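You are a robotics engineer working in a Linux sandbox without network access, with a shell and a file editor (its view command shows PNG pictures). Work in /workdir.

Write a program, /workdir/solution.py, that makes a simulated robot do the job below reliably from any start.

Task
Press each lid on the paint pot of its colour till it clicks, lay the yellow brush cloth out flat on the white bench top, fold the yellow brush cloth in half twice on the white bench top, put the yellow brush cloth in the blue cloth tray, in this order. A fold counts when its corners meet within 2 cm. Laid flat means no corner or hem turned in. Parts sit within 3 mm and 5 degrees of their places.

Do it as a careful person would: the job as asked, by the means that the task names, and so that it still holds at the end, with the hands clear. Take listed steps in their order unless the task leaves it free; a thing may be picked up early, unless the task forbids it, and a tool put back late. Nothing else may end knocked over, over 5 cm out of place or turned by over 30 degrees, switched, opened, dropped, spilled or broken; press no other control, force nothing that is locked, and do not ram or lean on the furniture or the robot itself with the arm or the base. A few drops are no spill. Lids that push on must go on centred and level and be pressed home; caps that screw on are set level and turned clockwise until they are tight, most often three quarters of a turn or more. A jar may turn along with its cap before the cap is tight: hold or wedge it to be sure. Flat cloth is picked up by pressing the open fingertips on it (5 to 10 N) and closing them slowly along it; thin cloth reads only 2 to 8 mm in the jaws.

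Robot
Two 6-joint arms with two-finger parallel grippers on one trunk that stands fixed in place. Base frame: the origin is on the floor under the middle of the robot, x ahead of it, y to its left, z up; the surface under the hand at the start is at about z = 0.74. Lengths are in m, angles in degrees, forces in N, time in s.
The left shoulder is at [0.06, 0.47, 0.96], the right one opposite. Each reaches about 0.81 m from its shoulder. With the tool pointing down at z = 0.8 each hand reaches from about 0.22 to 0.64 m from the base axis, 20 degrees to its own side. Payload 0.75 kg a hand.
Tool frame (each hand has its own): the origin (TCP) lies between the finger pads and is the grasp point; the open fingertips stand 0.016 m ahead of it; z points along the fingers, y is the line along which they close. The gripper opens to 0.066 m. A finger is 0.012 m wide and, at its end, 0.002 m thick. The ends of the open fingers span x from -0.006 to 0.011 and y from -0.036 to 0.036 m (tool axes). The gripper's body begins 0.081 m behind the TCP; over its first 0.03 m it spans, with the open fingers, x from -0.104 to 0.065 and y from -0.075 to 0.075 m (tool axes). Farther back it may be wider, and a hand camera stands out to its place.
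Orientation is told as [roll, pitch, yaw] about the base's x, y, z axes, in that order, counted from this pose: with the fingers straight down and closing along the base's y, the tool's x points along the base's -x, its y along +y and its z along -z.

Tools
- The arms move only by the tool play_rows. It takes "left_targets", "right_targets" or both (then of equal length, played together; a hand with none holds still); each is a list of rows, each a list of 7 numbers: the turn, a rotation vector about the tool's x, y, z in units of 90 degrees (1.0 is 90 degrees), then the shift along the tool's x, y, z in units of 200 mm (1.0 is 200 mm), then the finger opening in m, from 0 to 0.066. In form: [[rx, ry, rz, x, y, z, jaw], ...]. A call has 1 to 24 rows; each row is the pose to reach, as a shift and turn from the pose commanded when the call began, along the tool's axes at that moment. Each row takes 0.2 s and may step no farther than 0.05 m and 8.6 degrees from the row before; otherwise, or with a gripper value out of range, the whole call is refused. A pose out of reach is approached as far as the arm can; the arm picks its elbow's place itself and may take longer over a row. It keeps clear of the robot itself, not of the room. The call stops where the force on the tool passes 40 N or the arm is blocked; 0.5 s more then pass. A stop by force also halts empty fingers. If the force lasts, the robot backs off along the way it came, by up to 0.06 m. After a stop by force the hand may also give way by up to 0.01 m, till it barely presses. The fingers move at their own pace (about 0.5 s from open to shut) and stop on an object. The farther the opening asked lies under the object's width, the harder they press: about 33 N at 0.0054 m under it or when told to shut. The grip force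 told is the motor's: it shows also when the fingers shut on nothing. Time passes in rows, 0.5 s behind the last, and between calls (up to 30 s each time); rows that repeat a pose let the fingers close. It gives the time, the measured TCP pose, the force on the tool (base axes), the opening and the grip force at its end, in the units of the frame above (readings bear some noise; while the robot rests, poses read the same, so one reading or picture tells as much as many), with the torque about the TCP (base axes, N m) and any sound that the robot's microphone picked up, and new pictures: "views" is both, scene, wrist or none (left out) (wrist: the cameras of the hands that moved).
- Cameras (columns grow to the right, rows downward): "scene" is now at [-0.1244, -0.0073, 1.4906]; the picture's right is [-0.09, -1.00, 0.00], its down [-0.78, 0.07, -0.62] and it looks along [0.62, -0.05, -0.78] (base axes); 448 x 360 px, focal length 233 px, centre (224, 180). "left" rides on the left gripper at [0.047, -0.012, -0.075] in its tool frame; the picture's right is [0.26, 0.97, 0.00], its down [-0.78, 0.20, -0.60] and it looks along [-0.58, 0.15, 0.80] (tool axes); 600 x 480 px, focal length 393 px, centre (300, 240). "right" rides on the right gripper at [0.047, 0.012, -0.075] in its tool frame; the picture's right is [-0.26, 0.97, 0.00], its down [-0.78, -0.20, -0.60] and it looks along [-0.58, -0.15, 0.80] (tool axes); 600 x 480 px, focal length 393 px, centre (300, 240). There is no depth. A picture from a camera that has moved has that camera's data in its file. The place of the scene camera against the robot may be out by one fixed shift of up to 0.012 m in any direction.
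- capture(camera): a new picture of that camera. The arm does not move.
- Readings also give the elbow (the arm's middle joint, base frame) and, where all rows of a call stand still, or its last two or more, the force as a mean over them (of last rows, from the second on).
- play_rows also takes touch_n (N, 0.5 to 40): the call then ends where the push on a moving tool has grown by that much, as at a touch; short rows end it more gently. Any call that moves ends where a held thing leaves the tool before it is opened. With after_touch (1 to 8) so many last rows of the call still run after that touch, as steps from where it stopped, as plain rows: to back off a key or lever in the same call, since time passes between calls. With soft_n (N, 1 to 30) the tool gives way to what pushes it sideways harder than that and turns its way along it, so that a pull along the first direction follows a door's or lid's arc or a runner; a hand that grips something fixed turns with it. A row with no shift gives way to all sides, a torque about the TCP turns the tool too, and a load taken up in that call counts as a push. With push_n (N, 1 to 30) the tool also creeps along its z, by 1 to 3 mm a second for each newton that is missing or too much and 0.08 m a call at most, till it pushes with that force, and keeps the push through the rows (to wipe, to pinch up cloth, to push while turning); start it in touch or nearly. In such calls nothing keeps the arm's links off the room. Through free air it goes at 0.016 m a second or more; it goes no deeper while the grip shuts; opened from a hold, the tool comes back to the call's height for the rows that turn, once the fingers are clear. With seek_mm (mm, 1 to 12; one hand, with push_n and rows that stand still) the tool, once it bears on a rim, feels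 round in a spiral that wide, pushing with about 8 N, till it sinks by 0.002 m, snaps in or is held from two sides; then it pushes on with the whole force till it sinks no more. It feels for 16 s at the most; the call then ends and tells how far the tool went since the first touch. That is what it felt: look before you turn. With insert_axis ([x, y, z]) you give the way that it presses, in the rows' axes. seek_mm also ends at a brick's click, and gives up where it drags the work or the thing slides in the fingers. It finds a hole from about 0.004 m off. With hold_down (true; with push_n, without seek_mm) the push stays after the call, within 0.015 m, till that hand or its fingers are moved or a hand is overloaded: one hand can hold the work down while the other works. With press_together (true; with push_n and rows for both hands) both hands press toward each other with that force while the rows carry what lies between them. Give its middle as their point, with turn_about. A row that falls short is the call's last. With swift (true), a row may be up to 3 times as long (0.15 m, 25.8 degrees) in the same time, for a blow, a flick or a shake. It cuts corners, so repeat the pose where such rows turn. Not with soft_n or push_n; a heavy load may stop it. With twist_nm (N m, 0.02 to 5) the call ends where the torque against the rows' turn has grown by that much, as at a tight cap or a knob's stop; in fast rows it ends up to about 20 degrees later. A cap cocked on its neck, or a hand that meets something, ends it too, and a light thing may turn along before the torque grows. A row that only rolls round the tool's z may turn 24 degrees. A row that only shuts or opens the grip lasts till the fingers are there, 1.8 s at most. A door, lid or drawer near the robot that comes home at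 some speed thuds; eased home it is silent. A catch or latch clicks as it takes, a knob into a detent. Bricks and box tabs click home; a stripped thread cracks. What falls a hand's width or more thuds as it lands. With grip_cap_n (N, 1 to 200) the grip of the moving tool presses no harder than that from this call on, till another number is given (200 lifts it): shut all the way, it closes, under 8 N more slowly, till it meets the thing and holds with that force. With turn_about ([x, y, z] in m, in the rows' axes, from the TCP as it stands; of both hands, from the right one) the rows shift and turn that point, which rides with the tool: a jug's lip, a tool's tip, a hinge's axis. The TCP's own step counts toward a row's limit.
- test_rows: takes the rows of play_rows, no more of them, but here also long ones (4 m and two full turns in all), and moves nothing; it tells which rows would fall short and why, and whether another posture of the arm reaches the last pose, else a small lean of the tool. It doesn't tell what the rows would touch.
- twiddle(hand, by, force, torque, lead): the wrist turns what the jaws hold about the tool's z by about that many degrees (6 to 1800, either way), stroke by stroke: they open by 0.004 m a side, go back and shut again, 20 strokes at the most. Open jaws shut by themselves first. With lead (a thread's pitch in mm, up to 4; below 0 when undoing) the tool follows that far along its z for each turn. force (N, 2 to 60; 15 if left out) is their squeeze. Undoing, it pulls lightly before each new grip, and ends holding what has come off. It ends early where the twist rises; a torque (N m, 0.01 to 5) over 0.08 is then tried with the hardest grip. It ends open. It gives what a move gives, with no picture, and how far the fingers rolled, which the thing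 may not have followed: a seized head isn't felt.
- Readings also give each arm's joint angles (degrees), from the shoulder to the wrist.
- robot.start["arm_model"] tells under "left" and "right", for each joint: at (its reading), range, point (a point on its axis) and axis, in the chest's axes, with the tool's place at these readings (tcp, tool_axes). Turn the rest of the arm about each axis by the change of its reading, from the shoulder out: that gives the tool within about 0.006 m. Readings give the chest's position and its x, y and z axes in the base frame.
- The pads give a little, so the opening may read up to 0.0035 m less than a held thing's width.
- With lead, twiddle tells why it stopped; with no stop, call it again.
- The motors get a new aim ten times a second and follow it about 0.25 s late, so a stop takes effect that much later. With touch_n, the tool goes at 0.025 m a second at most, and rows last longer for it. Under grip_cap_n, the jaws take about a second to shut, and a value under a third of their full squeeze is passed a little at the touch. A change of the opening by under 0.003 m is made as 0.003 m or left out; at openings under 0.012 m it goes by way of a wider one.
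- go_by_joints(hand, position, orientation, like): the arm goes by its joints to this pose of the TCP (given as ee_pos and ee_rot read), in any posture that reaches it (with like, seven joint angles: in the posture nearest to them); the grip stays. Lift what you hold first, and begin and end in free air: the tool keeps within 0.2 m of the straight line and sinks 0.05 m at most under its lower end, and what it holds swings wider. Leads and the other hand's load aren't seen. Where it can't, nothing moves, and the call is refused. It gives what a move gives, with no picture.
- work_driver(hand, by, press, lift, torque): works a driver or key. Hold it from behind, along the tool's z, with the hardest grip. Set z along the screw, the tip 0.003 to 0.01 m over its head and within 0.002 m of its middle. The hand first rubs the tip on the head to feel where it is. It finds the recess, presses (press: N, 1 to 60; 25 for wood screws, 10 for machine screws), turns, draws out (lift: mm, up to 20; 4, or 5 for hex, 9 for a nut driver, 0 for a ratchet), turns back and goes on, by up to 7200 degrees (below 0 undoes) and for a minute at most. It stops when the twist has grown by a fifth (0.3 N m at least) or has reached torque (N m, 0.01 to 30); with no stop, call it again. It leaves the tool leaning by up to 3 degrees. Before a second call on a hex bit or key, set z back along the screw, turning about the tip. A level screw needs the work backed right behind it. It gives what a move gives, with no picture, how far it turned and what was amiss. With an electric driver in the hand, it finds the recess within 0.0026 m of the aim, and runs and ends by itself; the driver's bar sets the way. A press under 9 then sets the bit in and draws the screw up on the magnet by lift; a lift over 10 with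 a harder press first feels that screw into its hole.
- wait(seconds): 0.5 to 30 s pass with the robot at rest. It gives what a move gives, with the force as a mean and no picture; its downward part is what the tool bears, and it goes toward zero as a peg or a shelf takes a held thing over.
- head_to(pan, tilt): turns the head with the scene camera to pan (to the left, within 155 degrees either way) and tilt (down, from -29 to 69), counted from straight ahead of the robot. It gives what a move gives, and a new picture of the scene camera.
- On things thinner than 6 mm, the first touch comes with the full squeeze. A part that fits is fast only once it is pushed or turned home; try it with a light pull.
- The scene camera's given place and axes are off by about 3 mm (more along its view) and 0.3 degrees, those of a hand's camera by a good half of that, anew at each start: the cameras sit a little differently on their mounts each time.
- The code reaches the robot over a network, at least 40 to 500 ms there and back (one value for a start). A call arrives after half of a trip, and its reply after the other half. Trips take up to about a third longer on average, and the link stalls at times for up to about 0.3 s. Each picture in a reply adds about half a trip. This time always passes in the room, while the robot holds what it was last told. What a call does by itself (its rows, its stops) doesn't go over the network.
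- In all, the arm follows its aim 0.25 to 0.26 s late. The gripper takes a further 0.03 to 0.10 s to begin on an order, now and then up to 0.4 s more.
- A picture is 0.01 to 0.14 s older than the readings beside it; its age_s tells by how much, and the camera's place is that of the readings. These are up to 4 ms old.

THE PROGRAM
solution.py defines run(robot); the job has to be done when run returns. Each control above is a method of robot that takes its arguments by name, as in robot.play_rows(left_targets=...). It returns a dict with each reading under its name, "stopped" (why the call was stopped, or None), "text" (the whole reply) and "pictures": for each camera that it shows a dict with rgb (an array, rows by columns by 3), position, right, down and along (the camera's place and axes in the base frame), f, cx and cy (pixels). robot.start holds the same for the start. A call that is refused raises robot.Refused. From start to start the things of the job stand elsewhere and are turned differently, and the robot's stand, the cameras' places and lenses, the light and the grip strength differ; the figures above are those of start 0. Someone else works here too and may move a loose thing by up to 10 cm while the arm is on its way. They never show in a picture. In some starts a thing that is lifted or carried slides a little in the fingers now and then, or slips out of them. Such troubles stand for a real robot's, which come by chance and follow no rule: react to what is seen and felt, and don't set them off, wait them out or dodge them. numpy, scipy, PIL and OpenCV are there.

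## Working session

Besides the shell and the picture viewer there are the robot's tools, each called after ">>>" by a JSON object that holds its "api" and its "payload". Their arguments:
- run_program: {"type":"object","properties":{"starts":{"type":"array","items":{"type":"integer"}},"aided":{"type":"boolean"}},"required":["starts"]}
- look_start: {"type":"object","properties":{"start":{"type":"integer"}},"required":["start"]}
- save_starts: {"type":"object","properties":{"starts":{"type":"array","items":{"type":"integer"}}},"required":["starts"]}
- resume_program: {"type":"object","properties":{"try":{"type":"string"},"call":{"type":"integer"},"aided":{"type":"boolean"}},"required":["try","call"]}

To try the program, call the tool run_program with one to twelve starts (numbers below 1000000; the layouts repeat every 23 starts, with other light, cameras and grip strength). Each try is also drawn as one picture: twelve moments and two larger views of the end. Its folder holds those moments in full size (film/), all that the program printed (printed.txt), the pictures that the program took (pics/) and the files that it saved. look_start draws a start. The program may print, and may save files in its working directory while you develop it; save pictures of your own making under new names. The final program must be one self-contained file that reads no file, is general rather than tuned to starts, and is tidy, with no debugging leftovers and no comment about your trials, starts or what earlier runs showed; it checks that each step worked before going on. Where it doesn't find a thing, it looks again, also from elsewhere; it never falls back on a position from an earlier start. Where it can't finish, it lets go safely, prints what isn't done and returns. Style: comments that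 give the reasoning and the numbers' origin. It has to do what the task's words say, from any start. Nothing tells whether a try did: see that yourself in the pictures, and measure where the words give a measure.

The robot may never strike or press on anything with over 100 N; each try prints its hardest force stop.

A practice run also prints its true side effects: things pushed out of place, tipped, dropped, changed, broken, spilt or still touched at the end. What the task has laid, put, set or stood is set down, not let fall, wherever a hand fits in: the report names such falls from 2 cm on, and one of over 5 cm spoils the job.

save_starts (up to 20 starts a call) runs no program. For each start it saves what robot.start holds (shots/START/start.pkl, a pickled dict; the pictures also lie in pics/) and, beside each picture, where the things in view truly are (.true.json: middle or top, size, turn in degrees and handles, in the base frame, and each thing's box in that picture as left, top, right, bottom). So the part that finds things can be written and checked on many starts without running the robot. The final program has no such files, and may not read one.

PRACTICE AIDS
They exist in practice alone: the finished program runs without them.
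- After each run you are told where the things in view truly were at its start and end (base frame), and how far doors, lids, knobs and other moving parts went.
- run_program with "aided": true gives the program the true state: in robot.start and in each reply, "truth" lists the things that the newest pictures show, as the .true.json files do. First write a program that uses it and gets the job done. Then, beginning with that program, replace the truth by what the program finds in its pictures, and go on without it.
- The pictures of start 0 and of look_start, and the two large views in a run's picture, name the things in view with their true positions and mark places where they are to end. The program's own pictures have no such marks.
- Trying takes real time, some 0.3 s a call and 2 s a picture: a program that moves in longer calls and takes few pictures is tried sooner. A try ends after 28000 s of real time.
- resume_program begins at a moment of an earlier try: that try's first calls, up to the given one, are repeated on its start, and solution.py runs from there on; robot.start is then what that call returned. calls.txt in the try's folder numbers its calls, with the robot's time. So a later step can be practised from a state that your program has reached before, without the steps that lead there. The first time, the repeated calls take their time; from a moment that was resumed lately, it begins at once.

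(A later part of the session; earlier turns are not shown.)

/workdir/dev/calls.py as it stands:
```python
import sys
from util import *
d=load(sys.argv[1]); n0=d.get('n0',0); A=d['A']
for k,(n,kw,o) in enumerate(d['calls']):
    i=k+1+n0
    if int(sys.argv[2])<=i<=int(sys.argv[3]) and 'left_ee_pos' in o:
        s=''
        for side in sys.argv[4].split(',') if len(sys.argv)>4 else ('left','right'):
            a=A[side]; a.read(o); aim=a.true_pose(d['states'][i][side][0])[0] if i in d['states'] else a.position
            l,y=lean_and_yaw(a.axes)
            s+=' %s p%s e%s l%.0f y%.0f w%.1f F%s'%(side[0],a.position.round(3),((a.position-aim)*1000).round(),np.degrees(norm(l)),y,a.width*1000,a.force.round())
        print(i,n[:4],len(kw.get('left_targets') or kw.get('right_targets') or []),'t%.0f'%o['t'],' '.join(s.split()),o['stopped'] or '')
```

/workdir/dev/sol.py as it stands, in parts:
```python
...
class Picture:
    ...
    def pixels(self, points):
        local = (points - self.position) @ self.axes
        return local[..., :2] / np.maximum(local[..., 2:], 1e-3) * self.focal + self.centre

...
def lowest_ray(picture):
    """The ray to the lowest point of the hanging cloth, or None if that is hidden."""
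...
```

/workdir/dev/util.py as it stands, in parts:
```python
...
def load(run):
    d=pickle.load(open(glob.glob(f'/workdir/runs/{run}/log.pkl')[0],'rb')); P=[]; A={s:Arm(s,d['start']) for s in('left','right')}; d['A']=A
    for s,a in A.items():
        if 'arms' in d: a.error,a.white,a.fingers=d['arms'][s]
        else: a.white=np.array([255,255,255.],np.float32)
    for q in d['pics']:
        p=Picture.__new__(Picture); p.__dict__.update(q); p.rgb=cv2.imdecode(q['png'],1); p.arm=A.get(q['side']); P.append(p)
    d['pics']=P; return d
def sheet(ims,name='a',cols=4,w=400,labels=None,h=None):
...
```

View /workdir/dev/a.png

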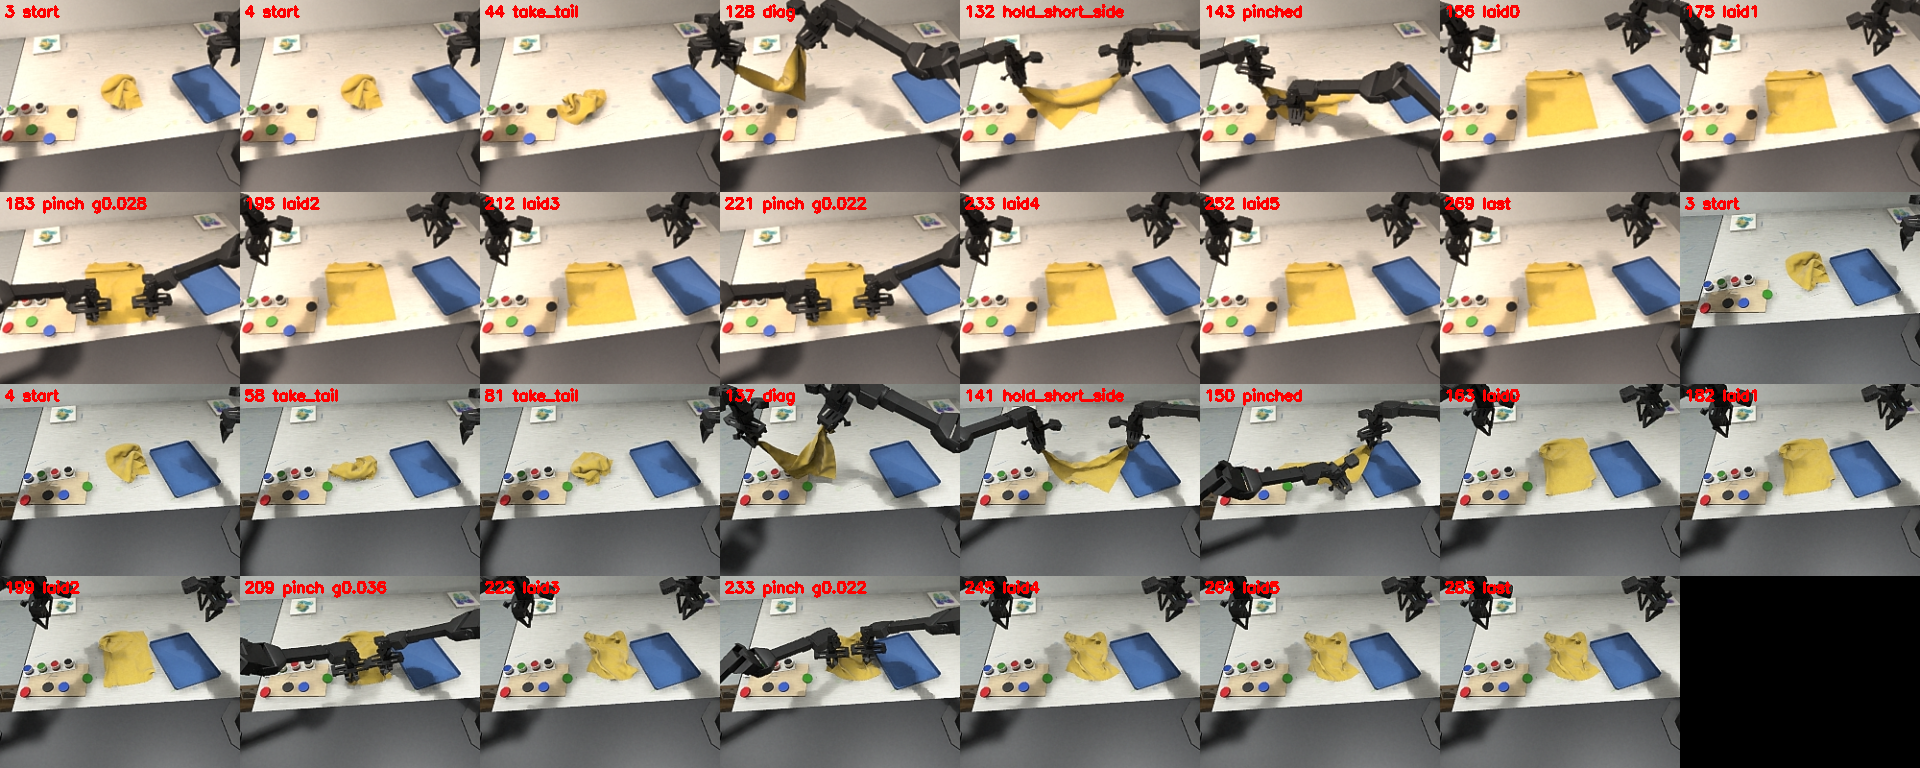

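```bash
cd /workdir/dev; python3 calls.py 021_start2 157 164; python3 calls.py 021_start2 176 181; ./lg 021_start2 'outline' 250 | head -3;  python3 -c "
from util import *
d=load('021_start2')
P=[p for p in d['pics'] if p.side!='scene' and p.tag in('pinch','laid1')][:6]
sheet([p.rgb for p in P],'a',3,600,[p.n for p in P])
for i in (160,161,162): print(d['calls'][i][2]['text'].split('\n')[-4:],[round(r[6],3) for r in d['calls'][i][1].get('left_targets',[])])
"
```

```text
157 play 4 t340 l p[0.402 0.034 0.757] e[-1. 0. 1.] l0 y2 w37.2 F[-1. 1. 0.] r p[ 0.41 -0.212 0.756] e[ 1. -0. 0.] l0 y2 w37.2 F[ 1. -0. -0.] 
158 play 4 t341 l p[0.402 0.034 0.757] e[-1. 0. 1.] l0 y2 w37.2 F[-3. 4. 2.] r p[ 0.41 -0.212 0.756] e[ 1. -0. 0.] l0 y2 w37.2 F[-0. 0. 0.] 
159 play 4 t343 l p[0.401 0.035 0.756] e[-1. 1. 0.] l0 y2 w37.2 F[-3. 3. -1.] r p[ 0.409 -0.212 0.756] e[ 0. -0. 0.] l0 y2 w37.2 F[-1. -2. -0.] 
160 play 7 t346 l p[0.403 0.034 0.742] e[ 0. -0. -14.] l0 y2 w35.6 F[-1. -2. 10.] r p[ 0.409 -0.212 0.742] e[ 0. -1. -14.] l0 y2 w34.4 F[1. 0. 5.] 
161 play 8 t348 l p[0.407 0.02 0.742] e[ 5. -14. 1.] l0 y2 w2.0 F[-2. 4. 5.] r p[ 0.413 -0.199 0.742] e[ 4. 12. 1.] l1 y1 w0.0 F[ 2. -1. 8.] 
162 play 7 t350 l p[0.404 0.021 0.751] e[ 1. 5. 10.] l1 y2 w2.0 F[ 1. -0. -2.] r p[ 0.409 -0.195 0.754] e[ 0. -2. 13.] l0 y1 w0.0 F[ 2. 0. -2.] stopped in row 7 (right hand): the held thing left the tool; the commanded pose is now the measured one
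163 play 3 t352 l p[0.405 0.019 0.753] e[ 1. -2. 3.] l0 y2 w66.0 F[ 2. -3. -2.] r p[ 0.409 -0.195 0.754] e[0. 0. 0.] l0 y1 w0.0 F[1. 1. 0.] 
164 play 7 t354 l p[0.405 0.021 0.912] e[ 1. 0. 161.] l1 y2 w66.0 F[-0. 0. -1.] r p[ 0.409 -0.195 0.754] e[ 0. 0. -0.] l0 y1 w0.0 F[ 1. 1. -0.] 
176 play 4 t374 l p[0.305 0.043 0.756] e[-1. 0. -0.] l0 y-3 w27.2 F[ 1. -1. -1.] r p[ 0.294 -0.207 0.756] e[ 1. -0. 0.] l0 y-3 w27.2 F[-0. -0. 0.] 
177 play 7 t376 l p[0.305 0.042 0.743] e[ -0. -1. -13.] l0 y-3 w27.2 F[-1. 2. 6.] r p[ 0.293 -0.207 0.741] e[ 0. -1. -15.] l0 y-3 w27.2 F[-0. 0. 10.] 
178 play 7 t378 l p[0.308 0.03 0.742] e[ 2. -12. 1.] l0 y-3 w0.0 F[-1. 2. 9.] r p[ 0.296 -0.196 0.741] e[ 3. 11. 0.] l0 y-3 w0.0 F[-0. -4. 10.] 
179 play 7 t380 l p[0.307 0.03 0.754] e[ 2. 2. 13.] l0 y-3 w0.0 F[ 2. -1. -1.] r p[ 0.294 -0.195 0.755] e[-0. -3. 14.] l0 y-3 w0.0 F[0. 1. 0.] 
[156 332/757] outline area 0.614 [0.276 0.3342] -5.064 [[[0.391 0.057], 1.2], [[0.399 -0.235], 1.24], [[0.627 0.055], 2.79], [[0.6 -0.242], 1.88]]
[175 366/799] outline area 0.806 [0.3668 0.2987] -2.472 [[[0.296 0.062], 1.22], [[0.282 -0.225], 1.3], [[0.645 0.036], 1.38], [[0.6 -0.241], 0.76]]
[195 398/834] outline area 0.809 [0.3661 0.2986] -2.726 [[[0.297 0.058], 1.31], [[0.28 -0.221], 1.31], [[0.644 0.037], 1.48], [[0.599 -0.242], 0.68]]
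["right joints allow a turn about the tool's z of: [140.0, -210.0]", 'chest position: [-0.0, -0.0, 0.96]', 'chest axes: [[1.0, 0.0, 0.0001], [0.0, 1.0, 0.0], [-0.0001, 0.0, 1.0]]', 'head pan, tilt: [-8.3, 49.3]'] [0.03, 0.024, 0.018, 0.012, 0.006, 0.0, 0.0, 0.0]
['chest position: [0.0001, -0.0, 0.96]', 'chest axes: [[1.0, 0.0, 0.0], [0.0, 1.0, 0.0], [0.0, 0.0, 1.0]]', 'head pan, tilt: [-8.3, 49.3]', 'stopped in row 7 (right hand): the held thing left the tool; the commanded pose is now the measured one'] [0.0, 0.0, 0.0, 0.0, 0.0, 0.0, 0.0]
["left joints allow a turn about the tool's z of: [230.0, -120.0]", 'chest position: [0.0001, -0.0, 0.96]', 'chest axes: [[1.0, 0.0, 0.0], [0.0, 1.0, 0.0], [0.0, 0.0, 1.0]]', 'head pan, tilt: [-8.3, 49.3]'] [0.066, 0.066, 0.066]
```

View /workdir/dev/a.png

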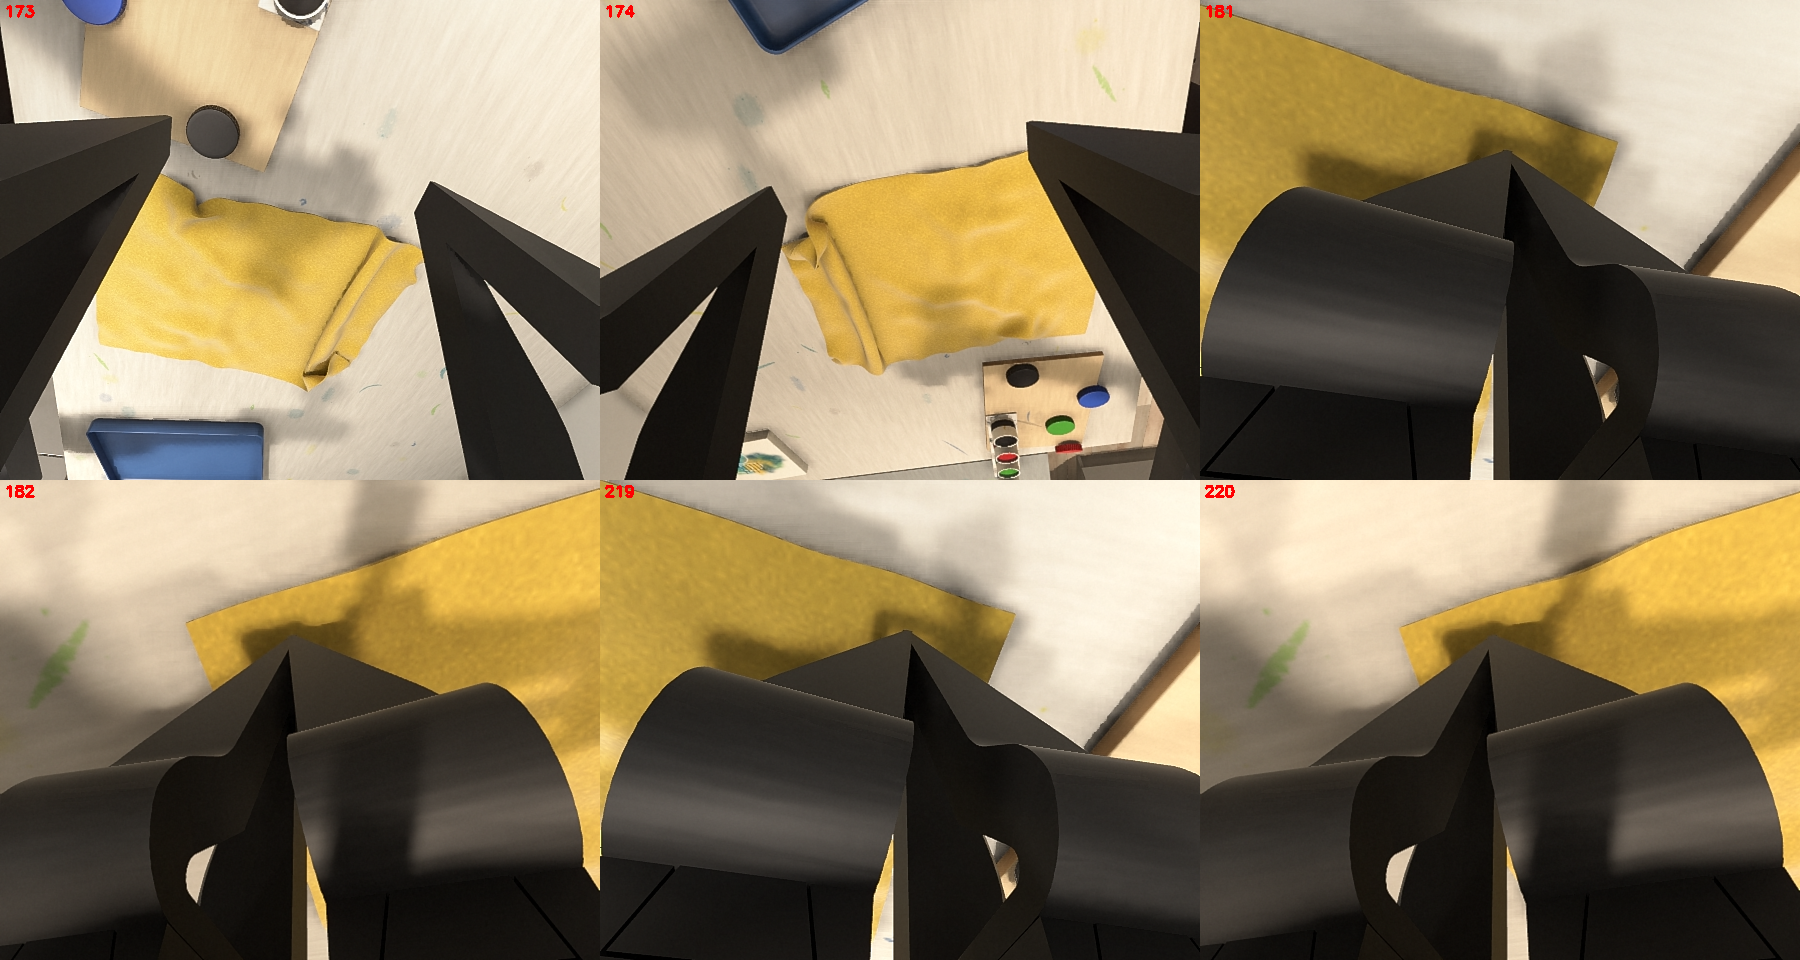

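```bash
cd /workdir/dev; for s in 14 0 15 8 2; do echo == $s; ./lg 021_start$s 'take_tail|setback|>>| w ' 120 | grep -v own | grep -v 'held thing' | head -19 | sed -E 's/ [0-9]+\/[0-9]+\]/]/; s/take_tail ->//' | tr '\n' ';'; echo; done; python3 calls.py 021_start0 14 20;  python3 calls.py 021_start2 33 38; python3 calls.py 021_start14 9 40 | cut -c1-150; tail -3 ../runs/021_start0/calls.txt; sed -n 19,21p ../runs/021_start0/calls.txt | cut -c1-300
```

```text
== 14
[11] w 0.007;[26]  0.2506;[43]  0.4241;[57]  0.4259;[71]  0.4249;[85]  0.4251;[99]  0.4252;[113]  0.4263;[114] setback no two opposite corners were found;[128] w 0.0028;[143]  0.2421;[157]  0.2277;[171]  0.2299;[185]  0.2307;[199]  0.2322;[213]  0.2312;[227]  0.2351;[231] setback no two opposite corners were found;[240] w 0;
== 0
[13] w 0.003;[20] setback it found no way there; nothing moved;[32] w 0.003;[47]  0.3874;[51] setback it found no way there; nothing moved;[61] w 0;[63] setback the cloth isn't in the fingers;[83] setback the cloth isn't in the fingers;[147] setback the cloth isn't in the fingers;[167] setback the cloth isn't in the fingers;[179] setback a corner is out of reach;
== 15
[11] w 0.0026;[26]  0.2555;[43]  0.3412;[47] setback it found no way there; nothing moved;[58] w 0;[60] setback the cloth isn't in the fingers;[69] w 0;[71] setback the cloth isn't in the fingers;[206] setback an arm couldn't follow its path;
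== 8
[9] w 0.0051;[24]  0.2246;[38]  0.2262;[52] setback the hanging cloth isn't seen;[65] w 0.0019;[75] setback it found no way there; nothing moved;[88] w 0.0016;[103]  0.2944;[117]  0.2968;[134]  0.4209;[233] setback the cloth isn't in the fingers;
== 2
[11] w 0.0036;[26]  0.2512;[38] setback it found no way there; nothing moved;[51] w 0.0036;[66]  0.2515;[83]  0.4387;[97]  0.441;[111]  0.446;[125]  0.4458;[183] setback the cloth isn't in the fingers;[221] setback the cloth isn't in the fingers;
14 play 11 t29 l p[0.321 0.419 1.02 ] e[ 1. -1. 0.] l0 y-0 w65.9 F[0. 0. 0.] r p[ 0.501 -0.063 1.009] e[-1. -2. 9.] l18 y43 w3.0 F[-0. 0. -2.] 
15 play 10 t32 l p[0.321 0.419 1.02 ] e[ 1. -1. 0.] l0 y-0 w65.9 F[1. 0. 1.] r p[ 0.442 -0.037 1.295] e[-8. -7. 15.] l60 y49 w3.0 F[2. 2. 3.] 
16 go_b 0 t35 l p[0.336 0.12 0.92 ] e[ 3. -0. 5.] l68 y-51 w65.9 F[ 2. -1. 1.] r p[ 0.442 -0.037 1.295] e[-8. -7. 15.] l60 y49 w3.0 F[ 1. -0. -1.] 
17 wait 0 t37 l p[0.336 0.12 0.92 ] e[ 3. -0. 5.] l68 y-51 w65.9 F[ 1. -0. 2.] r p[ 0.442 -0.037 1.295] e[-8. -7. 15.] l60 y49 w3.0 F[ 0. 0. -0.] 
19 play 12 t40 l p[0.336 0.12 0.919] e[3. 0. 4.] l68 y-51 w65.9 F[1. 0. 3.] r p[ 0.447 -0.033 1.093] e[-3. -3. 12.] l26 y49 w3.0 F[-2. -3. -3.] 
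20 play 3 t42 l p[0.335 0.12 0.919] e[2. 0. 4.] l68 y-51 w65.9 F[1. 0. 2.] r p[ 0.447 -0.033 1.094] e[-3. -3. 13.] l26 y49 w3.0 F[-2. -2. -3.] 
34 play 16 t75 l p[ 0.452 -0.03 1.29 ] e[ 2. -0. -3.] l69 y-52 w1.2 F[ 0. 2. -2.] r p[ 0.326 -0.172 0.918] e[ 2. -0. 3.] l69 y48 w66.0 F[ 1. -1. 2.] 
35 go_b 0 t78 l p[ 0.451 -0.03 1.29 ] e[ 1. 0. -2.] l69 y-52 w1.2 F[-1. 1. -2.] r p[ 0.43 -0.265 0.894] e[0. 3. 4.] l68 y73 w66.0 F[0. 1. 2.] 
36 wait 0 t79 l p[ 0.451 -0.03 1.291] e[ 1. 0. -2.] l69 y-52 w1.2 F[-1. 1. -2.] r p[ 0.43 -0.265 0.894] e[0. 2. 4.] l68 y73 w66.0 F[1. 0. 2.] 
38 play 3 t81 l p[ 0.451 -0.029 1.292] e[ 1. 1. -0.] l69 y-52 w66.0 F[-1. 1. -2.] r p[ 0.43 -0.265 0.893] e[0. 2. 3.] l68 y72 w66.0 F[0. 1. 2.] 
9 play 8 t17 l p[0.321 0.419 1.02 ] e[ 1. -1. 0.] l0 y0 w66.1 F[ 1. -0. 2.] r p[ 0.508 -0.109 0.747] e[1. 1. 6.] l1 y39 w34.2 F[-1. 1. 12.] 
10 play 8 t20 l p[0.321 0.419 1.02 ] e[ 1. -1. 0.] l0 y0 w66.1 F[ 1. -1. 1.] r p[ 0.507 -0.106 0.748] e[0. 4. 7.] l1 y39 w8.7 F[-1. 1. 11.] 
11 play 7 t22 l p[0.321 0.419 1.02 ] e[ 1. -1. 0.] l0 y0 w66.1 F[ 1. -1. -0.] r p[ 0.506 -0.108 0.751] e[-1. 2. -2.] l0 y39 w7.0 F[1. 1. 0.] 
12 play 11 t26 l p[0.321 0.419 1.02 ] e[ 1. -1. 0.] l0 y0 w66.1 F[ 1. -0. 0.] r p[ 0.506 -0.109 0.996] e[-1. 2. -4.] l9 y39 w2.2 F[6. 4. 1.] 
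13 play 10 t28 l p[0.32 0.419 1.02 ] e[ 0. -1. 0.] l0 y0 w66.1 F[ 1. 0. -1.] r p[ 0.451 -0.03 1.278] e[ 1. -0. -2.] l57 y49 w2.2 F[ 0. -2. -2.] 
14 go_b 0 t32 l p[0.337 0.12 0.921] e[ 4. -0. 6.] l69 y-51 w66.1 F[1. 1. 2.] r p[ 0.451 -0.03 1.278] e[ 1. 0. -2.] l57 y49 w2.2 F[-1. -2. -2.] 
15 wait 0 t33 l p[0.337 0.12 0.921] e[ 3. -0. 6.] l68 y-51 w66.1 F[ 1. -0. 2.] r p[ 0.451 -0.03 1.278] e[ 1. 0. -2.] l57 y49 w2.2 F[-1. -1. -2.] 
17 play 12 t37 l p[0.336 0.12 0.92 ] e[3. 0. 5.] l68 y-52 w66.1 F[0. 1. 2.] r p[ 0.449 -0.031 1.125] e[-1. -1. 2.] l29 y48 w2.2 F[-2. -4. -3.] 
18 go_b 0 t40 l p[0.441 0.213 0.89 ] e[-5. -2. -0.] l68 y-76 w66.1 F[-4. 0. 1.] r p[ 0.449 -0.031 1.125] e[-1. -1. 2.] l29 y48 w2.2 F[-2. -2. -3.] 
19 wait 0 t42 l p[0.441 0.213 0.89 ] e[-4. -2. 0.] l68 y-76 w66.1 F[-3. -0. 2.] r p[ 0.449 -0.031 1.125] e[-1. -1. 2.] l30 y48 w2.2 F[-2. -3. -2.] 
21 go_b 0 t46 l p[0.364 0.166 0.894] e[ 4. -0. 4.] l69 y-45 w66.1 F[2. 0. 3.] r p[ 0.449 -0.031 1.125] e[-1. -1. 2.] l30 y48 w2.2 F[-3. -3. -2.] 
22 wait 0 t47 l p[0.364 0.167 0.894] e[4. 0. 4.] l69 y-45 w66.1 F[ 1. -1. 2.] r p[ 0.449 -0.031 1.125] e[-1. -1. 2.] l30 y48 w2.2 F[-2. -2. -2.] 
24 play 14 t51 l p[0.514 0.001 0.903] e[-1. 1. 0.] l85 y-46 w66.1 F[-2. 1. 1.] r p[ 0.449 -0.031 1.125] e[-1. -1. 2.] l30 y48 w2.2 F[-1. -1. -1.] 
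25 play 3 t53 l p[0.514 0.001 0.903] e[-0. 1. 1.] l85 y-46 w19.9 F[-1. 2. 1.] r p[ 0.45 -0.031 1.125] e[-0. -1. 2.] l30 y48 w2.2 F[-1. -1. -1.] 
26 play 6 t56 l p[0.515 0.001 0.904] e[0. 1. 2.] l85 y-46 w1.7 F[-1. 1. 0.] r p[ 0.45 -0.031 1.125] e[-0. -1. 2.] l30 y48 w2.2 F[-1. -1. -1.] 
27 play 8 t58 l p[0.515 0.001 0.904] e[0. 1. 2.] l85 y-46 w1.7 F[-1. -0. 1.] r p[ 0.515 -0.176 0.963] e[ 1. -1. 0.] l0 y33 w2.2 F[-3. -2. -2.] 
28 play 3 t60 l p[0.515 0.001 0.904] e[0. 1. 2.] l85 y-46 w1.7 F[-1. 1. 0.] r p[ 0.516 -0.176 0.963] e[ 1. -0. 0.] l0 y33 w65.5 F[3. 2. 1.] 
29 go_b 0 t62 l p[0.515 0.001 0.904] e[0. 1. 2.] l85 y-46 w1.7 F[-1. 1. 1.] r p[ 0.322 -0.418 1.021] e[2. 2. 1.] l0 y1 w65.5 F[2. 1. 0.] 
30 go_b 0 t65 l p[ 0.458 -0.032 1.338] e[ 8. -2. -12.] l80 y-52 w1.7 F[-0. 1. -4.] r p[ 0.322 -0.418 1.021] e[2. 2. 1.] l0 y1 w65.5 F[3. 1. 1.] 
31 go_b 0 t68 l p[ 0.457 -0.032 1.339] e[ 7. -2. -11.] l81 y-52 w1.7 F[ 1. -2. 0.] r p[ 0.326 -0.172 0.92 ] e[2. 0. 5.] l69 y48 w65.5 F[1. 0. 2.] 
32 wait 0 t70 l p[ 0.456 -0.032 1.34 ] e[ 6. -2. -10.] l81 y-52 w1.7 F[ 2. -2. -0.] r p[ 0.327 -0.173 0.92 ] e[ 3. -0. 5.] l69 y48 w65.5 F[ 1. -1. 2.]
34 play 16 t74 l p[ 0.453 -0.03 1.306] e[ 3. 0. -1.] l72 y-52 w1.7 F[ 3. -4. 4.] r p[ 0.327 -0.173 0.919] e[ 3. -0. 4.] l69 y48 w65.5 F[ 1. -1. 2.] 
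35 go_b 0 t78 l p[ 0.453 -0.03 1.305] e[ 3. 0. -1.] l72 y-52 w1.7 F[ 2. -3. 2.] r p[ 0.41 -0.207 0.893] e[-0. 2. 3.] l68 y80 w65.5 F[ 1. -0. 2.] 
36 wait 0 t79 l p[ 0.453 -0.03 1.305] e[ 3. 0. -1.] l72 y-52 w1.7 F[ 2. -2. 2.] r p[ 0.41 -0.207 0.893] e[-0. 2. 3.] l68 y80 w65.5 F[1. 1. 1.] 
38 go_b 0 t83 l p[ 0.452 -0.03 1.305] e[ 2. 0. -1.] l72 y-52 w1.7 F[ 1. -3. 0.] r p[ 0.325 -0.168 0.888] e[ 3. -1. -2.] l68 y49 w65.5 F[ 1. 1. -2.] 
39 wait 0 t84 l p[ 0.452 -0.03 1.305] e[ 2. 0. -1.] l72 y-52 w1.7 F[ 1. -2. 1.] r p[ 0.325 -0.168 0.888] e[ 3. -1. -2.] l68 y49 w65.5 F[ 2. 2. -2.] 
185 364.8 s capture
186 365.2 s capture
187 365.7 s capture
19 40.2 s play_rows
20 41.8 s play_rows
21 45.2 s go_by_joints
```

```bash
cd /workdir/dev; python3 calls.py 021_start14 41 44 right; python3 calls.py 021_start14 55 58 right;  python3 calls.py 021_start14 141 144 left; python3 calls.py 021_start2 95 98 right; python3 calls.py 021_start8 22 25 left; python3 -c "
from util import *
ims=[];lab=[]
for r,ns in (('14',(37,40,54,137,140,154)),('2',(91,94,122)),('8',(18,21,35))):
  d=load('021_start'+r)
  for n in ns:
    p=min((p for p in d['pics'] if p.side!='scene'),key=lambda p:abs(p.n-n)); im=p.rgb.copy()
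    ray=lowest_ray(p)
    if ray is not None: cv2.circle(im,tuple(p.pixels(p.position+ray).astype(int).tolist()),8,(255,0,0),2)
    c=p.truth.get('yellow brush cloth')
    if c:
      for q in c['own_corners']: cv2.circle(im,tuple(p.pixels(np.array(q)).clip(-99,999).astype(int).tolist()),5,(0,0,255),-1)
      print(r,p.n,np.array(sorted(c['own_corners'],key=lambda q:q[2])[:2]).ravel())
    ims.append(im);lab.append(r+':%d'%p.n)
sheet(ims,'a',6,320,lab)
"
```

```text
41 play 11 t88 r p[ 0.394 -0.039 0.904] e[-2. 1. -1.] l85 y52 w65.5 F[-1. -1. -0.] 
42 play 3 t90 r p[ 0.393 -0.038 0.904] e[-3. 1. 0.] l85 y53 w19.9 F[-0. -0. 1.] 
43 play 6 t93 r p[ 0.394 -0.039 0.903] e[-2. 0. -1.] l85 y52 w0.0 F[-0. -0. -0.] 
44 play 6 t95 r p[ 0.317 -0.13 0.904] e[ 0. -1. -0.] l85 y52 w65.8 F[ 0. -0. 0.] 
55 play 11 t116 r p[ 0.397 -0.028 0.912] e[-2. 1. -1.] l85 y53 w65.8 F[-1. 0. -0.] 
56 play 3 t118 r p[ 0.397 -0.028 0.912] e[-2. 1. -1.] l85 y53 w20.2 F[-1. -0. -0.] 
57 play 6 t120 r p[ 0.397 -0.028 0.913] e[-2. 2. -1.] l85 y53 w0.0 F[-0. 0. -1.] 
58 play 6 t122 r p[ 0.32 -0.121 0.913] e[ 1. -1. -0.] l85 y52 w66.1 F[-0. 0. -1.] 
141 play 11 t294 l p[0.427 0.021 0.931] e[-1. 2. -1.] l85 y-51 w65.8 F[-1. 2. 0.] 
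142 play 3 t296 l p[0.428 0.021 0.931] e[-0. 2. -1.] l85 y-51 w19.6 F[-2. 2. 0.] 
143 play 6 t298 l p[0.428 0.02 0.93 ] e[-0. 2. -1.] l85 y-51 w0.0 F[-1. 1. 0.] 
144 play 6 t300 l p[0.354 0.112 0.932] e[-0. -1. 1.] l85 y-51 w66.1 F[ 1. -1. -1.] 
95 play 3 t201 r p[0.474 0.026 0.908] e[-3. 1. 0.] l85 y50 w18.0 F[-1. -0. 0.] 
96 play 6 t204 r p[0.475 0.026 0.908] e[-2. 1. 0.] l85 y50 w0.0 F[-0. -0. -0.] 
97 play 7 t206 r p[ 0.397 -0.066 0.908] e[-79. -91. 0.] l85 y50 w65.6 F[1. 0. 0.] 
98 go_b 0 t208 r p[ 0.324 -0.169 0.915] e[ -73. -104. 7.] l68 y48 w65.6 F[ 3. 2. -2.] 
22 play 15 t43 l p[ 0.512 -0.024 0.909] e[-2. 1. -0.] l85 y-48 w65.9 F[-2. 2. 0.] 
23 play 3 t44 l p[ 0.512 -0.024 0.91 ] e[-2. 1. -0.] l85 y-47 w20.2 F[-2. 2. 1.] 
24 play 6 t47 l p[ 0.512 -0.024 0.91 ] e[-2. 1. 0.] l85 y-47 w0.0 F[-1. 1. 0.] 
25 play 6 t49 l p[0.439 0.067 0.909] e[-1. -3. -1.] l85 y-48 w65.9 F[ 2. -2. -2.] 
14 37 [ 0.389 -0.058  0.884  0.51   0.006  0.949]
14 40 [ 0.389 -0.058  0.884  0.51   0.006  0.949]
14 54 [ 0.392 -0.047  0.893  0.499  0.013  0.958]
14 137 [ 0.421 -0.024  0.918  0.529 -0.047  0.93 ]
14 140 [ 0.421 -0.024  0.918  0.529 -0.046  0.93 ]
14 154 [ 0.417 -0.029  0.904  0.525 -0.041  0.913]
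2 91 [ 0.46   0.017  0.888  0.404 -0.087  1.003]
2 94 [ 0.46   0.017  0.888  0.404 -0.087  1.003]
2 122 [ 0.461  0.012  0.886  0.403 -0.09   1.001]
8 18 [ 0.509 -0.016  0.889  0.49   0.02   0.895]
8 21 [ 0.509 -0.016  0.889  0.49   0.02   0.895]
8 35 [ 0.51  -0.016  0.889  0.489  0.022  0.896]
```

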